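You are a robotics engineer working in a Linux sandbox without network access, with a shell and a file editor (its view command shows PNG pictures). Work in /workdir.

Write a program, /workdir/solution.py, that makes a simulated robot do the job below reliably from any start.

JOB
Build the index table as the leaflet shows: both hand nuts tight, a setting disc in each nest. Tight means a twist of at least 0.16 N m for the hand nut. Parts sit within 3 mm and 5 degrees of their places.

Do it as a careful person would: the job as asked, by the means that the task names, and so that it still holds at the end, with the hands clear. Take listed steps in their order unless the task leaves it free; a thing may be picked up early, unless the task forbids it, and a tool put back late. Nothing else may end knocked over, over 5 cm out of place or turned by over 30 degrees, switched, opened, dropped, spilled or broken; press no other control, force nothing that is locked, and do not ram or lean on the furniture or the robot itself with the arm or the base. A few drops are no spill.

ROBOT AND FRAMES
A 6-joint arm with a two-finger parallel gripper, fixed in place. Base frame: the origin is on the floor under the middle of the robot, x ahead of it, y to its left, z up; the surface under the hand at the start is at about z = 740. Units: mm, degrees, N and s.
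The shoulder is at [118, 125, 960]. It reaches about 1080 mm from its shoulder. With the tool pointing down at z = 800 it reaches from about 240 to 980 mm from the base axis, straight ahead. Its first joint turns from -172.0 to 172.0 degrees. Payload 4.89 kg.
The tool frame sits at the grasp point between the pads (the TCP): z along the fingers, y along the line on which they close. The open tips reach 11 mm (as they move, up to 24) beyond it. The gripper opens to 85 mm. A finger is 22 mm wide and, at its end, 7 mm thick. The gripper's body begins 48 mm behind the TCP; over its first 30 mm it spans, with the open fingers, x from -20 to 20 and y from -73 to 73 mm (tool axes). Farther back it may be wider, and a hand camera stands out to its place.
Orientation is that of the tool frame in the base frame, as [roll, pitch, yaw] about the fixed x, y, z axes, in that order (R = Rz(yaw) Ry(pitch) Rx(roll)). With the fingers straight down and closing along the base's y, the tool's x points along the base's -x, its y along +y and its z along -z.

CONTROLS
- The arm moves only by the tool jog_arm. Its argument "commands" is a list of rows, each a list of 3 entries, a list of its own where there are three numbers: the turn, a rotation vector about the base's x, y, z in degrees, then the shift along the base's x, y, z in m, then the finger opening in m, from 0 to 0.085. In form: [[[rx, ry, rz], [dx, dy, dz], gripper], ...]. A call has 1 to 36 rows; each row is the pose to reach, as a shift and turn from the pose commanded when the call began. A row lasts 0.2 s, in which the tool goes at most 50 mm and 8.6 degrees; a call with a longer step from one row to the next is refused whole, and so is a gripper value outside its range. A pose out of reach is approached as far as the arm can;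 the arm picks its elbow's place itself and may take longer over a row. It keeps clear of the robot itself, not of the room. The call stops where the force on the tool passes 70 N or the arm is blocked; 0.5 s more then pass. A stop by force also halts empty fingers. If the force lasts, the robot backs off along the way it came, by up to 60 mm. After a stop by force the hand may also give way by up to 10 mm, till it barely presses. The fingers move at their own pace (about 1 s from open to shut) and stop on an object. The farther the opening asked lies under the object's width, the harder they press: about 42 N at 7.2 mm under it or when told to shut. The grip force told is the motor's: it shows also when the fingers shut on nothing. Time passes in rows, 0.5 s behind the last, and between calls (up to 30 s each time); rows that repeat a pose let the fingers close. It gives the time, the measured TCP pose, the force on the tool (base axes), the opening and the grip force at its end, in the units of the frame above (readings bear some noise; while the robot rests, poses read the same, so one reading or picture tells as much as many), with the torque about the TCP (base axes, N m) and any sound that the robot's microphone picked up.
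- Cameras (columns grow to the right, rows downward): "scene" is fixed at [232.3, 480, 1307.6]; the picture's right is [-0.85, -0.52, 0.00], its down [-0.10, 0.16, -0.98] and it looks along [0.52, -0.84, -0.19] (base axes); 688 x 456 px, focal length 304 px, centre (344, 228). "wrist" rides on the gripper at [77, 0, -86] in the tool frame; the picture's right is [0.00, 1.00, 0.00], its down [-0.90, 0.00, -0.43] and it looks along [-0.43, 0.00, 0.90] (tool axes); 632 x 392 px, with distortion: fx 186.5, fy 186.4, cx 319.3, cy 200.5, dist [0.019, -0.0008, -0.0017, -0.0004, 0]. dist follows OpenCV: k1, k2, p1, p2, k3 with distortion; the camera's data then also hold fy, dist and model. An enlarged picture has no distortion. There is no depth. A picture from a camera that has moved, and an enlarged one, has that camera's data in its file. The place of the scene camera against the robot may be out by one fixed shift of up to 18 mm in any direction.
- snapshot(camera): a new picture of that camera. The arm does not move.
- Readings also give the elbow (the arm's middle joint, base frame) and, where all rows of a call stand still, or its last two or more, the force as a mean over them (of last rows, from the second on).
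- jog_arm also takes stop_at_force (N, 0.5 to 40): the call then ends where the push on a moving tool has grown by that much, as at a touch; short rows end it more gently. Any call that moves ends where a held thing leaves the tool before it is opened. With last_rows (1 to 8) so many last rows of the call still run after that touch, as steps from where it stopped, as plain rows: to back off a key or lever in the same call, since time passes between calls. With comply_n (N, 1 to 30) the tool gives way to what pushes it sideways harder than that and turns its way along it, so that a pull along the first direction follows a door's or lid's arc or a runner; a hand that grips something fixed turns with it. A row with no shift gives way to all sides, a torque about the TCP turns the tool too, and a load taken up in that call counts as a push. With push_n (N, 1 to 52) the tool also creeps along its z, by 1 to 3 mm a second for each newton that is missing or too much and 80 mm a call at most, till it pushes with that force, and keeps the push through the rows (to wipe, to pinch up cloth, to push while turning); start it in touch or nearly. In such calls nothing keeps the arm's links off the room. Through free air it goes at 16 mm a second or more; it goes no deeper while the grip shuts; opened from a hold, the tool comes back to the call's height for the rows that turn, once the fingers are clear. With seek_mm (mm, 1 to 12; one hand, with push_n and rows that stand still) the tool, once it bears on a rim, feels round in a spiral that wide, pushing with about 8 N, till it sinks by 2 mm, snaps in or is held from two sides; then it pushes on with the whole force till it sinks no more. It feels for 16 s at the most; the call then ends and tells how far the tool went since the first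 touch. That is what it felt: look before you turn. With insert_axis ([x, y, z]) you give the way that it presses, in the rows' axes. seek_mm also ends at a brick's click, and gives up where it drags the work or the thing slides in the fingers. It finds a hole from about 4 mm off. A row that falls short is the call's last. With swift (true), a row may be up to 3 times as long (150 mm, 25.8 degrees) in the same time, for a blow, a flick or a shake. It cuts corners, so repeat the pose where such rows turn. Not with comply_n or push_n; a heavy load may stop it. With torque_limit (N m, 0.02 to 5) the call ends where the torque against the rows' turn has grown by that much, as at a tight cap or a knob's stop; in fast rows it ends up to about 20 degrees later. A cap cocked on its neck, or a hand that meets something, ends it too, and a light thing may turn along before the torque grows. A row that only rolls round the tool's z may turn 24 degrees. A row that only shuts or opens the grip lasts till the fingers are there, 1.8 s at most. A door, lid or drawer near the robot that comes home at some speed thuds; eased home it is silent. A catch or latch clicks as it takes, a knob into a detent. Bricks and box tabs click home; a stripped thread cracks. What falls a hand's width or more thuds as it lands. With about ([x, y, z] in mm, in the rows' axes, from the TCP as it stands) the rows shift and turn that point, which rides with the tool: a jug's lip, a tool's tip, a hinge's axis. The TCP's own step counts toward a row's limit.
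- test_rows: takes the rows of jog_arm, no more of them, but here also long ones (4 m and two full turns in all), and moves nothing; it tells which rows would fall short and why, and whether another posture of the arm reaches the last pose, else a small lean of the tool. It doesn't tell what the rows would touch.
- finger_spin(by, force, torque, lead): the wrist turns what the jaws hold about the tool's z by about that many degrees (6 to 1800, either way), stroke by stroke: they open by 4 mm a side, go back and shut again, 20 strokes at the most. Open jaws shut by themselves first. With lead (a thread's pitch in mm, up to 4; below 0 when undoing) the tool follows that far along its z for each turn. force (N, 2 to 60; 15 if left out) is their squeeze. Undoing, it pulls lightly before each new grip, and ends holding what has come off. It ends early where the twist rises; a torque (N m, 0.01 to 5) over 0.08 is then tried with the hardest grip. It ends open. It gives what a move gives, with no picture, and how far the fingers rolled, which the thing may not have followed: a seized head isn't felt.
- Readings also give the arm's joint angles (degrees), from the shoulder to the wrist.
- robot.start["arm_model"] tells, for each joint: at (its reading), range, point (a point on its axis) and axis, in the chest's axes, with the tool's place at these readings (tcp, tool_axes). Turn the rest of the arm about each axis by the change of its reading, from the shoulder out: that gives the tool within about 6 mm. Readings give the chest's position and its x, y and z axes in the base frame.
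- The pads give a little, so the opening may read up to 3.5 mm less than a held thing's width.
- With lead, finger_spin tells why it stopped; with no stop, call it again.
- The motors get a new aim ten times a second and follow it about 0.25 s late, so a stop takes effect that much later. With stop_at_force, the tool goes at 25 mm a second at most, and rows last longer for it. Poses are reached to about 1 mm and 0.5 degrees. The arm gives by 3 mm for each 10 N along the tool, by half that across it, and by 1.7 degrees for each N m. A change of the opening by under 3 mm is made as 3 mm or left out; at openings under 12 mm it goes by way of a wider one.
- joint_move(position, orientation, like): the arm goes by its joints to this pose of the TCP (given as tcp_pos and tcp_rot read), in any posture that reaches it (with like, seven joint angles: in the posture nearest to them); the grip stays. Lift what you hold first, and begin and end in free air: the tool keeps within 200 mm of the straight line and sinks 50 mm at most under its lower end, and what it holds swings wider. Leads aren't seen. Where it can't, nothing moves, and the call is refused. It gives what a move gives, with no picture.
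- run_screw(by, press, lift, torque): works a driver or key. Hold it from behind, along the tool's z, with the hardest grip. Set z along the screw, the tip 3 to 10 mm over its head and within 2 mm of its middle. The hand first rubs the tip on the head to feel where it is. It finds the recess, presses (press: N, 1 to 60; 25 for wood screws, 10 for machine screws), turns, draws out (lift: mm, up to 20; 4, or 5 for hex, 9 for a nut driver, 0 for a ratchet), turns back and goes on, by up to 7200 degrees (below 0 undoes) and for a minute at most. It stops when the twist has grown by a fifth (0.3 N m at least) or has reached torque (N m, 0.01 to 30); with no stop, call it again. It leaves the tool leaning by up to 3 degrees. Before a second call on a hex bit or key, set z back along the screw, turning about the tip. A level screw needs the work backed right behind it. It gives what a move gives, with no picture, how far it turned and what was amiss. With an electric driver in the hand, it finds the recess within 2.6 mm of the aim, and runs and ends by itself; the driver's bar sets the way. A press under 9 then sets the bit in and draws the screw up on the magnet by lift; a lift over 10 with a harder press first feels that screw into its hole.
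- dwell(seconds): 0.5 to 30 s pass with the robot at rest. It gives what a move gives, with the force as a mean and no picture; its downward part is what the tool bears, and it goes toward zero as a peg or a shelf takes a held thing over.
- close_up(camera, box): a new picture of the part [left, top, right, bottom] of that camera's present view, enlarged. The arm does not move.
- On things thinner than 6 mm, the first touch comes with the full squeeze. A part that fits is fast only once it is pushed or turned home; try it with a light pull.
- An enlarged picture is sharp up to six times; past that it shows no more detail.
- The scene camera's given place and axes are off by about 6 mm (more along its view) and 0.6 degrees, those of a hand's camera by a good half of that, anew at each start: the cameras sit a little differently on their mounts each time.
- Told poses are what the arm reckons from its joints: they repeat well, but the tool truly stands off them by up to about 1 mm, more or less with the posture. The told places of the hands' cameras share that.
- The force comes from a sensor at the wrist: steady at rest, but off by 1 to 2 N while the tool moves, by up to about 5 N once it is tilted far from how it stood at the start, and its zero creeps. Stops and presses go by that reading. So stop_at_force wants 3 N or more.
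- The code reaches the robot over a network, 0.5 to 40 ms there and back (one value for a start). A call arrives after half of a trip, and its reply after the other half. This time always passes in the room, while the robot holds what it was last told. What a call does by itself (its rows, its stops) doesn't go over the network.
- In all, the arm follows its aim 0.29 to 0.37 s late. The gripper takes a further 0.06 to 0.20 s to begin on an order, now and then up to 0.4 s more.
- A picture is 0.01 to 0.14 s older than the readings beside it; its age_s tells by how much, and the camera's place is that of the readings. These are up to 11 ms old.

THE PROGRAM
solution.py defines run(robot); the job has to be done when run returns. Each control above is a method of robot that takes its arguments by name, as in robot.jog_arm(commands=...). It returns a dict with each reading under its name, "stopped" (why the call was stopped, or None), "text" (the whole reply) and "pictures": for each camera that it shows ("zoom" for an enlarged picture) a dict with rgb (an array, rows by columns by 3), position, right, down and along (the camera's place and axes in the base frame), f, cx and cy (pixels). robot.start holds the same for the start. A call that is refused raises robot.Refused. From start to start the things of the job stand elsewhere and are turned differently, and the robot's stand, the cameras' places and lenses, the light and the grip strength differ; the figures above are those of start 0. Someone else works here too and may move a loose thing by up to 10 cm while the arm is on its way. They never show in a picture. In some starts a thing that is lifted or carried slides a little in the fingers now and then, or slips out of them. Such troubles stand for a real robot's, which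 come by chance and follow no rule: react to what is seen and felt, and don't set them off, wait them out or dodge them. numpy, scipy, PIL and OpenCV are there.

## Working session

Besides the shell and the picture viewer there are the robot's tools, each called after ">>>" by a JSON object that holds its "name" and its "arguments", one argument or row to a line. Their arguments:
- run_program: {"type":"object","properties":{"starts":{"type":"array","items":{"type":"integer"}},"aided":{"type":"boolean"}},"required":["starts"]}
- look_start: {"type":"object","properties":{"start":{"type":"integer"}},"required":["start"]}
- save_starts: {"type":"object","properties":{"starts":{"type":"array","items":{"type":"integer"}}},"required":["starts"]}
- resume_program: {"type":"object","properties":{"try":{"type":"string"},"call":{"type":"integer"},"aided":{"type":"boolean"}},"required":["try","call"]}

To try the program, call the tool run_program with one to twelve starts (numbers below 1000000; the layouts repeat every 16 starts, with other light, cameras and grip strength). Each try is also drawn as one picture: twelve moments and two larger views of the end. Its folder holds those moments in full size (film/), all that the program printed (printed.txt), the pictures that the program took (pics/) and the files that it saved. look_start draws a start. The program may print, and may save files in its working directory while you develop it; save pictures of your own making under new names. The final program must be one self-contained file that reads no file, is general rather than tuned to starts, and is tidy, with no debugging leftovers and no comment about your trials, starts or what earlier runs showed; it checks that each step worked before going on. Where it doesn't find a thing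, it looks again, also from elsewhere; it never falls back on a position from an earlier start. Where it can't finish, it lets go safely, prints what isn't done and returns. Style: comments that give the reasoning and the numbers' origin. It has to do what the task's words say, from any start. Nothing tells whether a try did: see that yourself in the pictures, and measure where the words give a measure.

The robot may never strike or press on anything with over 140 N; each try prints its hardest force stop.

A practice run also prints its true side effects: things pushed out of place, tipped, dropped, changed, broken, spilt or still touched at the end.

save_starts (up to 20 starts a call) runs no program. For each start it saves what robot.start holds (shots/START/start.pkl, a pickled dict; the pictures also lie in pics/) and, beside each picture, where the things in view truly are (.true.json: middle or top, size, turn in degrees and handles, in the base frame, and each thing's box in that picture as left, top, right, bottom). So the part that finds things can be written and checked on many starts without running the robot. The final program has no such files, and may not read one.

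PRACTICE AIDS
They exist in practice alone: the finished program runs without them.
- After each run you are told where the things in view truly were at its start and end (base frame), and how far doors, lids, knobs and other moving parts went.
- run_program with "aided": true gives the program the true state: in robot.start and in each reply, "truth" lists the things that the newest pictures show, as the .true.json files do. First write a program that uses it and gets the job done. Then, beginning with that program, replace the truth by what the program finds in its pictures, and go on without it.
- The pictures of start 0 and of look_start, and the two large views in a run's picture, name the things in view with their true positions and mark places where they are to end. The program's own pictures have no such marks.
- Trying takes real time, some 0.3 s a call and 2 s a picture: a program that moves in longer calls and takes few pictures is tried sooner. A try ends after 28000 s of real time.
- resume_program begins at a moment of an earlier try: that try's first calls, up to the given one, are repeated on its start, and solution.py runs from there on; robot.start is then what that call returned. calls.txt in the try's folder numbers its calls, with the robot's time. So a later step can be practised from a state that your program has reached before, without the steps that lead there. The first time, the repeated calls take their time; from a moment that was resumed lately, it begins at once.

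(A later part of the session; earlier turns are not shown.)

View /workdir/runs/015_start3/film.png

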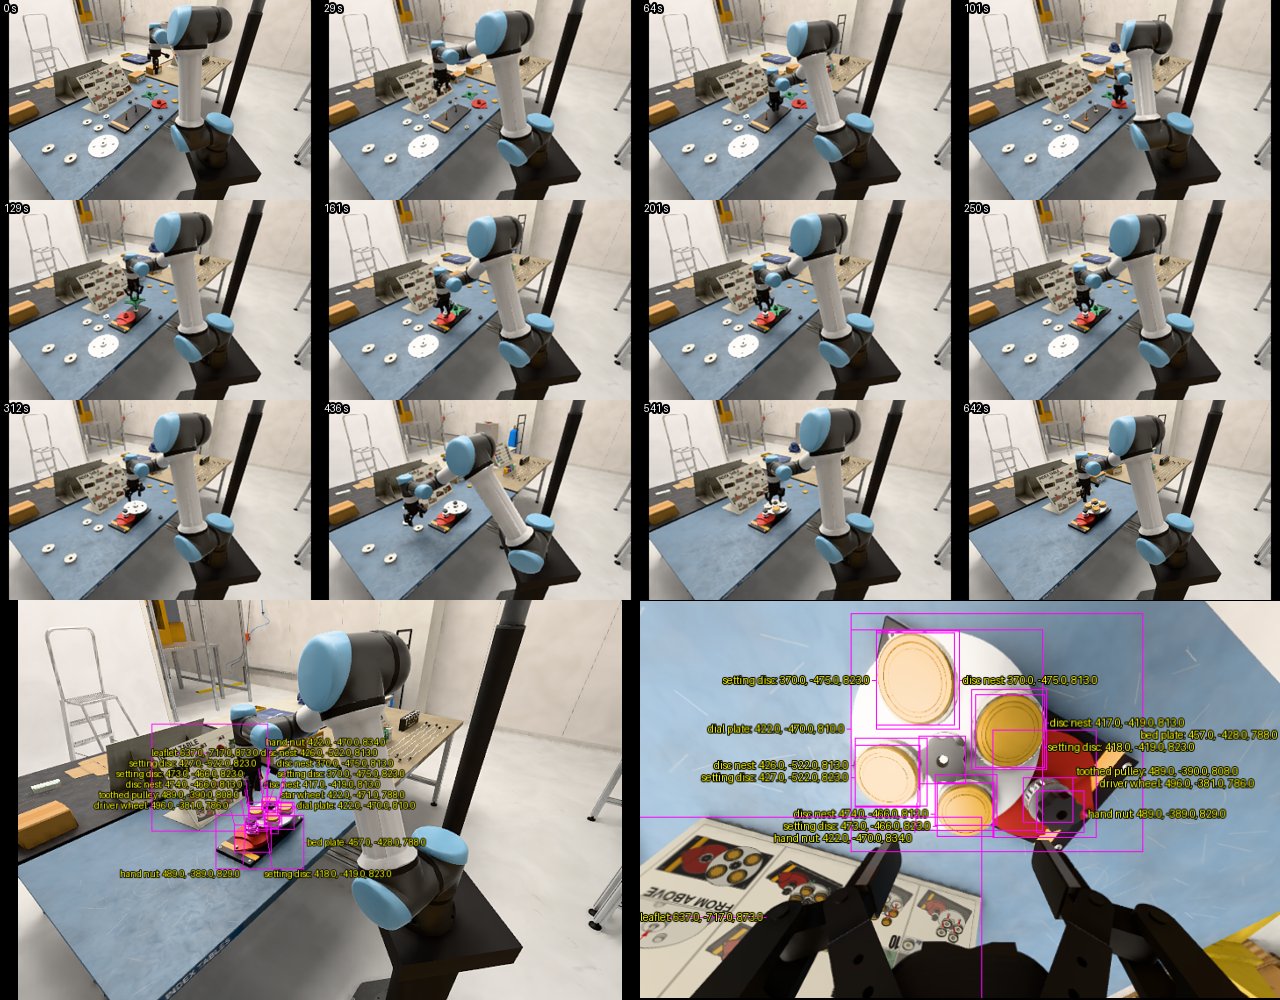

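```bash
cd /workdir; cat runs/015_start3/printed.txt | tail -30; sed -n 1,130p runs/015_start3/dev.txt | cut -c1-230
```

```text
tall bush: done
short bush: done
driver wheel: done
star wheel: done
toothed pulley: done
hand nut on the driver post: done
dial plate: done
hand nut on the star post: done
disc nest 1: done
disc nest 2: done
disc nest 3: done
disc nest 4: done
setting disc 1: done
setting disc 2: done
setting disc 3: done
setting disc 4: done
#1 t=3.5 travel<overview n=14 p=[ 296.8 -667.  1210.2] y=114.0 l=0.0 e=[-0.1 -0.1  0.2] r=[ 0.1 -0.1  0.2] F=[0.0, -0.1, 0.0] T=[0.01, 0.0, 0.0] w=85.2  
#2 picture overview<begin
#3 t=6.4 travel<overview n=11 p=[  25.2 -729.7 1209.7] y=92.0 l=0.0 e=[-0.3 -0.1 -0.3] r=[0.2 0.2 0.1] F=[0.3, -0.2, -0.6] T=[0.03, 0.04, 0.01] w=85.2  
#4 picture overview<begin
#5 t=10.7 travel<overview n=18 p=[ 525.1 -506.7 1210.1] y=136.0 l=0.0 e=[-0.   0.4  0.1] r=[-0.2 -0.1 -0.2] F=[-0.1, -0.4, -0.5] T=[0.05, -0.02, 0.0] w=85.2  
#6 picture overview<begin
#7 t=13.6 travel<overview n=11 p=[ 677.3 -273.4 1209.9] y=158.0 l=0.0 e=[ 0.5  0.1 -0.1] r=[ 0.2 -0.2 -0.3] F=[-0.2, 0.2, -0.1] T=[-0.04, -0.02, 0.0] w=85.2  
#8 picture overview<begin
#9 t=16.5 travel<overview n=11 p=[ 729.2    0.  1209.7] y=-180.0 l=0.0 e=[-0.8  0.  -0.3] r=[ 0.1 -0.1  0.3] F=[-0.2, -0.6, 0.0] T=[0.08, -0.02, 0.0] w=85.2  
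#10 picture overview<begin
#11 t=22.2 travel<calibrate n=21 p=[ 463.2 -397.5  910.1] y=-89.8 l=0.0 e=[ 0.2 -0.7  0.1] r=[-0.   0.1 -0.1] F=[-0.1, 0.2, -0.5] T=[-0.03, 0.0, 0.0] w=85.2  
#12 picture calibrate<begin
#13 t=25.4 travel<calibrate n=13 p=[ 470.  -423.1  940. ] y=-149.8 l=22.0 e=[ 0.  -0.3  0. ] r=[0.1 0.  0.1] F=[0.0, -0.9, -0.2] T=[0.11, 0.02, -0.05] w=85.2  
#14 picture calibrate<begin
#15 t=28.6 travel<calibrate n=13 p=[ 489.1 -441.6  959.9] y=150.2 l=0.0 e=[ 0.   0.1 -0.1] r=[ 0.   0.1 -0.1] F=[0.1, -0.3, -0.5] T=[0.03, 0.02, -0.01] w=85.2  
#16 picture calibrate<begin
#17 t=31.7 travel<calibrate n=12 p=[ 463.5 -456.4  910.1] y=90.2 l=0.0 e=[0.4 0.4 0.1] r=[0.2 0.2 0. ] F=[0.2, -0.3, -0.4] T=[0.05, 0.04, 0.0] w=85.2  
#18 picture calibrate<begin
#19 t=34.9 travel<calibrate n=13 p=[ 456.4 -431.1  939.6] y=30.2 l=22.0 e=[ 0.3 -0.3 -0.4] r=[-0.2  0.1  0.2] F=[0.2, 0.2, -1.0] T=[-0.02, 0.0, 0.0] w=85.2  
#20 picture calibrate<begin
#21 t=38.1 travel<calibrate n=13 p=[ 436.6 -411.7  960.7] y=-29.8 l=0.0 e=[-0.4  0.2  0.7] r=[-0.  -0.2  0.1] F=[0.0, -0.3, -0.5] T=[0.02, 0.0, 0.0] w=85.2  
#22 picture calibrate<begin
   fit calibrate bed plate q=0.92 x [ 457.26 -427.74  740.96   50.58    0.      0.     -2.12   -1.59   -1.11   -0.18    0.08    0.51] d [-5.8  -0.94  0.96  0.4   0.    0.   -2.12 -1.59 -1.11 -0.18  0.08  0.51]
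   stock [('toothed pulley', 630.0, -447.0), ('hand nut', 468.0, -622.0), ('driver wheel', 237.0, -569.0), ('star wheel', 297.0, -727.0), ('short bush', 416.0, -691.0), ('disc nest', 749.0, -409.0), ('dial plate', 612.0, -189.0), 
#23 t=50.1 travel<pick n=23 p=[ 357.2 -297.7  811.9] y=112.5 l=0.0 e=[-0.2 -0.3 -0.1] r=[-0.1 -0.2 -0.1] F=[0.1, -0.5, -0.2] T=[0.07, 0.0, 0.0] w=85.2  
#24 picture pick<put_on
   locate pick tall bush q=0.77 x [ 357.59 -297.12  740.96    0.      0.      0.  ] d [0.17 0.26 0.   0.  ] free q=0.77 [-0.   -0.05  0.03  0.   -0.23 -0.01]
#25 t=51.6 pick<put_on n=4 p=[ 357.5 -296.8  793. ] y=112.5 l=0.0 e=[-0.1  0.3  0.3] r=[-0.1 -0.1 -0.1] F=[0.1, -0.1, 0.1] T=[0.0, 0.01, 0.01] w=44.1  
#26 t=53.2 pick<put_on n=5 p=[ 357.6 -297.   772. ] y=112.5 l=0.0 e=[0.  0.1 0.3] r=[-0.1 -0.1 -0.1] F=[0.3, 0.0, -0.1] T=[-0.01, 0.05, 0.01] w=44.1  
#27 picture pick<put_on
   locate pick tall bush q=0.91 x [ 357.37 -296.98  740.96    0.      0.      0.  ] d [-0.22  0.14  0.    0.  ] free q=0.91 [ 0.04 -0.08 -0.09  0.   -0.07 -0.07]
   fit pick tall bush q=0.82 x [ 357.56 -297.29  740.55    0.      0.      0.  ] d [ 0.08 -0.24 -0.4   0.    0.    0.  ]
#28 t=54.6 set_opening<pick n=1 p=[ 357.7 -297.   771.7] y=112.5 l=-0.0 e=[ 0.1  0.1 -0.1] r=[-0.   0.1 -0.1] F=[0.4, 0.2, 0.0] T=[-0.03, 0.09, 0.02] w=25.5  
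#29 t=58.2 travel<carry n=15 p=[ 422.6 -469.7  882.4] y=118.0 l=-0.0 e=[ 0.4  0.3 -0.7] r=[-0.2 -0.  -0.2] F=[0.2, 0.4, -0.2] T=[-0.07, 0.03, 0.0] w=25.5  
#30 picture check_bed<put_on
   fit check_bed bed plate q=0.94 x [ 457.33 -427.33  740.96   50.55    0.      0.  ] d [ 0.07  0.42  0.   -0.02  0.    0.  ]
#31 picture check_grip<put_on
   locate check_grip tall bush q=0.86 x [ 422.97 -469.93  851.25    5.4    -0.22   -0.  ] d [0.26 0.09 0.   0.  ] free q=0.86 [-0.15  0.4   0.54  0.    0.14 -0.18]
#32 t=59.4 thread_on<put_on n=2 p=[ 421.6 -469.7  872.5] y=118.0 l=-0.0 e=[-0.4  0.4  0.4] r=[-0.2 -0.  -0.2] F=[0.2, 0.4, 0.2] T=[-0.07, 0.03, 0.01] w=25.5  
#33 t=63.6 lower<thread_on n=18 p=[ 422.  -470.3  792. ] y=118.0 l=-0.0 e=[ 0.  -0.2 -0.5] r=[ 0.4 -0.1  0.3] F=[0.3, -0.1, -0.3] T=[0.01, 0.03, 0.0] w=25.5  
#34 t=64.4 set_opening<release n=1 p=[ 422.  -470.3  792. ] y=118.1 l=0.1 e=[ 0.  -0.1 -0.3] r=[ 0.3 -0.2  0.2] F=[0.1, -0.3, -0.3] T=[0.03, 0.03, 0.01] w=38.1  
#35 t=65.8 inspect<put_on n=4 p=[ 421.6 -470.   878. ] y=118.2 l=0.2 e=[-0.4  0.2  0. ] r=[-0.2  0.4  0.1] F=[0.1, -0.2, -0.4] T=[0.02, 0.01, 0.0] w=38.1  
#36 t=67.0 inspect<put_on n=3 p=[ 422.4 -470.1  877.8] y=118.2 l=0.2 e=[ 0.5  0.  -0.2] r=[-0.2  0.2  0.1] F=[0.2, 0.0, -0.2] T=[-0.01, 0.02, 0.0] w=85.2  
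#37 picture inspect<put_on
   locate inspect tall bush q=0.69 x [ 422.42 -470.19  756.96   50.58    0.      0.  ] d [0.09 0.04 0.   0.  ] free q=0.75 [-0.15  0.21  1.03  0.   -0.31 -0.05]
>>> tall bush: done
#38 t=71.0 travel<pick n=16 p=[ 416.  -690.7  805.4] y=60.0 l=0.0 e=[-0.5 -0.1 -0.6] r=[ 0.1 -0.  -0. ] F=[0.2, -0.1, -0.2] T=[0.0, 0.03, 0.01] w=85.2  
#39 picture pick<put_on
   locate pick short bush q=0.93 x [ 417.54 -690.7   740.96    0.      0.      0.  ] d [ 1.08 -0.08  0.    0.  ] free q=0.93 [-0.05 -0.07 -0.21  0.    0.14  0.01]
#40 t=72.5 pick<put_on n=4 p=[ 417.4 -691.   786.8] y=60.0 l=0.0 e=[-0.1 -0.3  0. ] r=[ 0.1 -0.  -0. ] F=[0.4, 0.2, -0.2] T=[-0.02, 0.06, 0.01] w=42.9  
#41 t=74.1 pick<put_on n=5 p=[ 417.5 -691.   768.3] y=60.0 l=0.0 e=[-0.  -0.3  0.5] r=[0.1 0.  0. ] F=[0.0, -0.4, -0.1] T=[0.04, 0.0, 0.02] w=42.9  
#42 picture pick<put_on
   locate pick short bush q=0.96 x [ 417.13 -690.71  740.96    0.      0.      0.  ] d [-0.41 -0.01  0.    0.  ] free q=0.96 [-0.04 -0.08 -0.14  0.    0.03 -0.08]
   fit pick short bush q=0.76 x [ 417.12 -690.73  740.9     0.      0.      0.  ] d [-0.22 -0.03 -0.06  0.    0.    0.  ]
#43 t=76.1 set_opening<pick n=1 p=[ 417.5 -691.   768.3] y=60.0 l=0.0 e=[-0.  -0.2  0.3] r=[ 0.1 -0.  -0. ] F=[0.2, -0.1, 0.2] T=[-0.01, 0.04, 0.02] w=25.5  
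#44 t=80.9 travel<carry n=21 p=[ 489.1 -389.2  874.5] y=125.6 l=0.1 e=[ 0.1 -0.   0.1] r=[ 0.1 -0.  -0.1] F=[0.2, -0.9, -0.5] T=[0.11, 0.02, 0.02] w=25.5  
#45 picture check_bed<put_on
   fit check_bed bed plate q=0.95 x [ 457.05 -427.73  740.96   50.55    0.      0.  ] d [-0.21  0.01  0.   -0.03  0.    0.  ]
#46 picture check_grip<put_on
   locate check_grip short bush q=0.92 x [ 489.38 -388.98  847.1    65.5     0.14   -0.02] d [0.29 0.12 0.   0.  ] free q=0.92 [ 0.13 -0.14 -0.26  0.    0.03 -0.08]
#47 t=82.1 thread_on<put_on n=2 p=[ 489.1 -388.9  863.7] y=125.6 l=0.1 e=[0.4 0.4 0.3] r=[ 0.1 -0.  -0.1] F=[0.2, -0.1, 0.0] T=[0.0, 0.04, 0.02] w=25.5  
#48 t=86.1 lower<thread_on n=17 p=[ 489.  -389.2  787.3] y=125.6 l=0.1 e=[ 0.3  0.1 -0.2] r=[ 0.1 -0.  -0.1] F=[-0.1, -0.1, 0.2] T=[0.04, 0.07, 0.02] w=25.5  
#49 t=87.3 set_opening<release n=1 p=[ 489.  -389.2  787.4] y=125.5 l=0.1 e=[ 0.2  0.1 -0. ] r=[ 0.1 -0.  -0. ] F=[0.2, -0.2, -0.2] T=[0.02, 0.02, 0.02] w=36.3  
#50 t=88.7 inspect<put_on n=4 p=[ 488.8 -389.4  877.6] y=125.5 l=0.2 e=[-0.1 -0.2 -0.4] r=[ 0.  -0.1 -0. ] F=[0.3, 0.0, -0.4] T=[-0.01, 0.05, 0.0] w=36.3  
#51 t=90.5 inspect<put_on n=3 p=[ 488.8 -389.5  877.9] y=125.5 l=0.1 e=[-0.1 -0.2  0.1] r=[ 0.  -0.1 -0. ] F=[-0.1, -0.3, -0.4] T=[0.03, -0.02, 0.0] w=85.2  
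#52 picture inspect<put_on
   locate inspect short bush q=0.90 x [ 489.67 -389.31  756.96   50.58    0.      0.  ] d [ 0.66 -0.19  0.    0.  ] free q=0.90 [-0.17  0.3   0.95  0.    0.24 -0.13]
>>> short bush: done
#53 t=94.1 travel<pick n=14 p=[ 236.6 -568.8  834.7] y=120.1 l=0.0 e=[-0.   0.1 -0.3] r=[-0.4 -0.1  0.1] F=[0.5, 0.1, -0.3] T=[-0.02, 0.08, 0.0] w=85.2  
#54 picture pick<put_on
   locate pick driver wheel q=0.84 x [ 235.87 -568.79  740.96  494.09    0.      0.  ] d [ -0.76   0.1    0.   359.03] free q=0.88 [ 0.04 -0.06 -0.01  0.1   0.07  0.12]
#55 t=96.9 pick<put_on n=4 p=[ 235.7 -568.8  815.5] y=119.1 l=0.0 e=[-0.2 -0.   0.4] r=[-0.2 -0.1  0. ] F=[0.7, 0.0, 0.0] T=[0.0, 0.09, 0.02] w=51.3  
#56 t=99.1 pick<put_on n=8 p=[ 236.  -568.8  782.5] y=119.1 l=0.0 e=[ 0.1 -0.   0.4] r=[-0.2 -0.1  0. ] F=[0.2, 0.1, -0.2] T=[-0.01, 0.03, 0.01] w=51.3  
#57 picture pick<put_on
   locate pick driver wheel q=0.74 x [ 235.72 -568.84  740.96  494.1     0.      0.  ] d [-0.15 -0.05  0.    0.01] free q=0.94 [ 0.23 -0.34 -0.51  0.11  0.03  0.03]
   fit pick driver wheel q=0.93 x [ 235.99 -569.18  740.5   494.19    0.      0.  ] d [ 0.19 -0.36 -0.46  0.09  0.    0.  ]
#58 t=100.6 set_opening<pick n=1 p=[ 235.9 -568.8  782.7] y=119.1 l=-0.1 e=[-0.  -0.   0.5] r=[-0.2 -0.1  0. ] F=[-0.1, 0.0, 0.0] T=[-0.12, 0.21, -0.02] w=33.9  
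#59 t=105.5 travel<carry n=21 p=[ 489.4 -388.7  889. ] y=35.5 l=-0.3 e=[ 0.1  0.2 -0.2] r=[ 0.1 -0.2 -0.3] F=[-0.1, -0.2, -4.9] T=[0.03, -0.02, 0.02] w=33.9  
#60 picture check_bed<put_on
   fit check_bed bed plate q=0.53 x [ 457.46 -427.78  740.96   50.63    0.      0.  ] d [ 0.2  -0.04  0.    0.06  0.    0.  ]
#61 picture check_grip<put_on
   locate check_grip driver wheel q=0.90 x [ 489.88 -388.57  846.8    50.54    0.12   -0.16] d [0.66 0.26 0.   0.25] free q=0.90 [ 0.02  0.01  0.04 -0.02 -0.2  -0.18]
#62 t=106.6 thread_on<put_on n=2 p=[ 489.  -388.9  878. ] y=35.2 l=-0.3 e=[ 0.3  0.3 -0.2] r=[ 0.1 -0.2 -0. ] F=[0.7, -0.1, -4.6] T=[0.02, 0.08, 0.02] w=33.9  
#63 t=110.7 lower<thread_on n=16 p=[ 488.9 -389.4  809.4] y=35.2 l=-0.3 e=[ 0.2 -0.2  2.7] r=[ 0.1 -0.2 -0. ] F=[0.0, 0.0, -2.9] T=[-0.02, 0.0, 0.02] w=33.9 in row 16: the force on the tool changed by as much  
#64 t=111.9 set_opening<release n=1 p=[ 488.9 -389.4  809.4] y=35.2 l=-0.1 e=[0. 0. 0.] r=[0. 0. 0.] F=[0.1, 0.3, -0.1] T=[-0.04, 0.01, 0.01] w=45.6  
#65 t=113.1 inspect<put_on n=3 p=[ 488.9 -389.   878.9] y=35.2 l=-0.1 e=[0.  0.4 0.9] r=[-0.1 -0.1  0. ] F=[0.4, -0.1, -0.7] T=[0.02, 0.05, 0.01] w=45.6  
#66 t=114.9 inspect<put_on n=3 p=[ 489.  -389.   878.7] y=35.2 l=-0.1 e=[0.1 0.3 0.4] r=[ 0.  0. -0.] F=[0.3, 0.0, -0.4] T=[0.01, 0.03, 0.01] w=85.2  
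#67 picture inspect<put_on
   locate inspect driver wheel q=0.71 x [ 489.3  -389.79  766.96   50.71    0.      0.  ] d [ 0.29 -0.67  0.    0.13] free q=0.82 [-0.07  0.1   0.52 -0.3   0.65  0.15]
>>> driver wheel: done
#68 t=119.2 travel<pick n=16 p=[ 296.2 -727.1  826.9] y=108.0 l=0.0 e=[-0.4 -0.2 -0.1] r=[ 0.  -0.   0.1] F=[-0.2, 0.2, -0.4] T=[-0.03, -0.02, 0.02] w=85.2  
#69 picture pick<put_on
   locate pick star wheel q=0.96 x [ 296.6  -727.33  740.96   55.43    0.      0.  ] d [-0.04 -0.43  0.   -0.03] free q=0.96 [ 0.05 -0.17 -0.34  0.02 -0.04 -0.04]
#70 t=121.1 pick<put_on n=4 p=[ 296.4 -727.2  806.9] y=107.9 l=0.0 e=[-0.2  0.1 -0.2] r=[ 0.  -0.   0.2] F=[0.3, -0.2, 0.1] T=[0.02, 0.03, 0.0] w=51.3  
#71 t=123.3 pick<put_on n=8 p=[ 296.3 -727.1  774.6] y=107.9 l=0.0 e=[-0.3  0.2 -0.5] r=[ 0.  -0.   0.2] F=[0.0, -0.1, 0.5] T=[0.01, -0.01, 0.02] w=51.3  
#72 picture pick<put_on
   locate pick star wheel q=0.96 x [ 296.86 -727.08  740.96   55.43    0.      0.  ] d [0.26 0.25 0.   0.01] free q=0.96 [ 0.14 -0.24 -0.34 -0.04  0.04 -0.05]
   fit pick star wheel q=0.95 x [ 296.77 -727.36  740.78   55.41    0.      0.  ] d [ 0.04 -0.16 -0.17 -0.02  0.    0.  ]
#73 t=124.8 set_opening<pick n=1 p=[ 296.3 -727.1  774.7] y=108.0 l=0.0 e=[-0.2  0.1 -0.2] r=[ 0.  -0.1 -0.1] F=[0.1, 0.3, 0.7] T=[0.07, -0.18, 0.06] w=33.9  
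#74 t=129.3 travel<carry n=19 p=[ 422.4 -470.1  885.7] y=103.1 l=-0.0 e=[ 0.2 -0.3 -0.2] r=[-0.1  0.1 -0.1] F=[0.1, -0.6, -2.3] T=[0.09, 0.0, 0.01] w=33.9  
#75 picture check_bed<put_on
   fit check_bed bed plate q=0.95 x [ 457.38 -427.69  740.96   50.52    0.      0.  ] d [ 0.12  0.06  0.   -0.06  0.    0.  ]
#76 picture check_grip<put_on
   locate check_grip star wheel q=0.93 x [ 422.69 -470.17  851.78   50.51   -0.12    0.07] d [ 0.24  0.38  0.   -0.01] free q=0.93 [ 0.16 -0.2  -0.53  0.1   0.3  -0.09]
#77 t=130.4 thread_on<put_on n=2 p=[ 422.2 -469.9  875.6] y=103.1 l=-0.0 e=[0.2 0.3 0.7] r=[-0.1  0.1 -0.1] F=[0.5, -0.5, -2.3] T=[0.07, 0.06, 0.02] w=33.9  
#78 t=134.4 lower<thread_on n=16 p=[ 422.1 -470.2  807.9] y=103.1 l=-0.0 e=[0.1 0.  3.5] r=[-0.   0.1 -0.1] F=[0.3, 0.0, -2.3] T=[0.0, 0.03, 0.02] w=33.9 in row 16: the force on the tool changed by as much  
#79 t=135.8 set_opening<release n=1 p=[ 422.1 -470.3  807.9] y=103.0 l=0.0 e=[ 0.  -0.1  0. ] r=[-0.   0.1  0. ] F=[0.2, -0.3, -0.4] T=[0.03, 0.03, 0.02] w=45.6  
#80 t=137.0 inspect<put_on n=3 p=[ 422.  -469.7  878.2] y=103.0 l=0.0 e=[-0.1  0.5  0.2] r=[-0.1  0.1 -0. ] F=[0.1, -0.3, -0.4] T=[0.03, 0.0, 0.01] w=45.6  
#81 t=138.8 inspect<put_on n=3 p=[ 421.6 -470.6  878. ] y=103.0 l=-0.0 e=[-0.5 -0.6 -0. ] r=[-0.1  0.1 -0. ] F=[0.2, -0.2, -0.5] T=[0.02, 0.02, 0.01] w=85.2  
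#82 picture inspect<put_on
   locate inspect star wheel q=0.54 x [ 421.95 -471.09  772.96   50.28    0.      0.  ] d [-0.38 -0.86  0.   -0.3 ] free q=0.98 [ 0.39  0.62  0.66  0.36 -0.2  -0.02]
>>> star wheel: done
#83 t=142.7 travel<pick n=15 p=[ 629.9 -447.2  816.3] y=150.0 l=0.0 e=[ 0.  -0.7  0.3] r=[ 0.2 -0.   0.1] F=[0.1, -0.5, -0.3] T=[0.05, 0.01, 0.01] w=85.2  
#84 picture pick<put_on
   locate pick toothed pulley q=0.99 x [ 630.   -446.8   740.96    0.      0.      0.  ] d [ 0.13 -0.26  0.    0.  ] free q=0.99 [ 0.12 -0.12 -0.3   0.   -0.14  0.1 ]
#85 t=144.2 pick<put_on n=4 p=[ 629.6 -447.1  794.8] y=150.0 l=0.0 e=[-0.4 -0.3 -0.5] r=[ 0.2 -0.  -0. ] F=[0.5, 0.0, 0.1] T=[0.0, 0.06, 0.03] w=58.5  
#86 t=146.0 pick<put_on n=6 p=[ 629.8 -447.   769.8] y=150.0 l=0.0 e=[-0.2 -0.2  0.5] r=[ 0.2 -0.   0.1] F=[0.1, -0.1, 0.3] T=[0.02, 0.01, 0.01] w=58.5  
#87 picture pick<put_on
   locate pick toothed pulley q=0.99 x [ 630.02 -446.97  740.96    0.      0.      0.  ] d [ 0.01 -0.17  0.    0.  ] free q=0.99 [ 0.22 -0.12 -0.32  0.    0.01  0.03]
   fit pick toothed pulley q=0.99 x [ 630.1  -446.95  740.8     0.      0.      0.  ] d [ 0.09 -0.07 -0.15  0.    0.    0.  ]
#88 t=147.7 set_opening<pick n=1 p=[ 630.  -447.   770.1] y=150.0 l=0.0 e=[ 0.1 -0.1  0.6] r=[-0.2 -0.1  0.1] F=[0.2, 0.0, 2.8] T=[0.1, 0.06, 0.0] w=38.7  
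#89 t=152.0 travel<carry n=18 p=[ 489.4 -388.7  875.9] y=50.7 l=-0.1 e=[ 0.3  0.4 -0.4] r=[-0.   0.3  0.1] F=[0.6, 0.0, -0.6] T=[0.0, 0.08, 0.01] w=38.7  
#90 picture check_bed<put_on
   fit check_bed bed plate q=0.87 x [ 456.76 -428.26  740.96   50.5     0.      0.  ] d [-0.5  -0.52  0.   -0.07  0.    0.  ]
#91 picture check_grip<put_on
   locate check_grip toothed pulley q=0.98 x [ 489.81 -388.5   846.6   -99.3    -0.03    0.28] d [0.59 0.26 0.   0.  ] free q=0.98 [-0.1  -0.2  -0.25  0.   -0.11 -0.06]
#92 t=153.2 thread_on<put_on n=2 p=[ 488.2 -388.6  864.7] y=50.7 l=-0.1 e=[-0.3  0.7 -0.5] r=[-0.   0.3  0.1] F=[0.0, -0.2, -0.2] T=[0.01, -0.01, 0.02] w=38.7  
#93 t=155.5 lower<thread_on n=9 p=[ 488.6 -389.3  836. ] y=50.7 l=-0.1 e=[ 0.1  0.  10.3] r=[-0.1 -0.2 -0.4] F=[0.2, 0.2, 1.1] T=[0.04, 0.06, 0.02] w=38.7 in row 9: the force on the tool changed by as much a 
#94 t=157.3 key_pulley<put_on n=6 p=[ 488.8 -389.7  835.5] y=57.8 l=-0.1 e=[ 0.2 -0.4 -0.5] r=[ 0.   0.2 -0. ] F=[-0.1, 0.1, 4.4] T=[0.09, 0.09, 0.02] w=38.7  
#95 t=159.1 key_pulley<put_on n=6 p=[ 488.6 -389.4  833. ] y=65.3 l=-0.1 e=[ 0.  -0.1 -2.5] r=[0.  0.2 0.3] F=[0.2, 0.0, -0.5] T=[-0.02, 0.02, 0.01] w=38.7  
```

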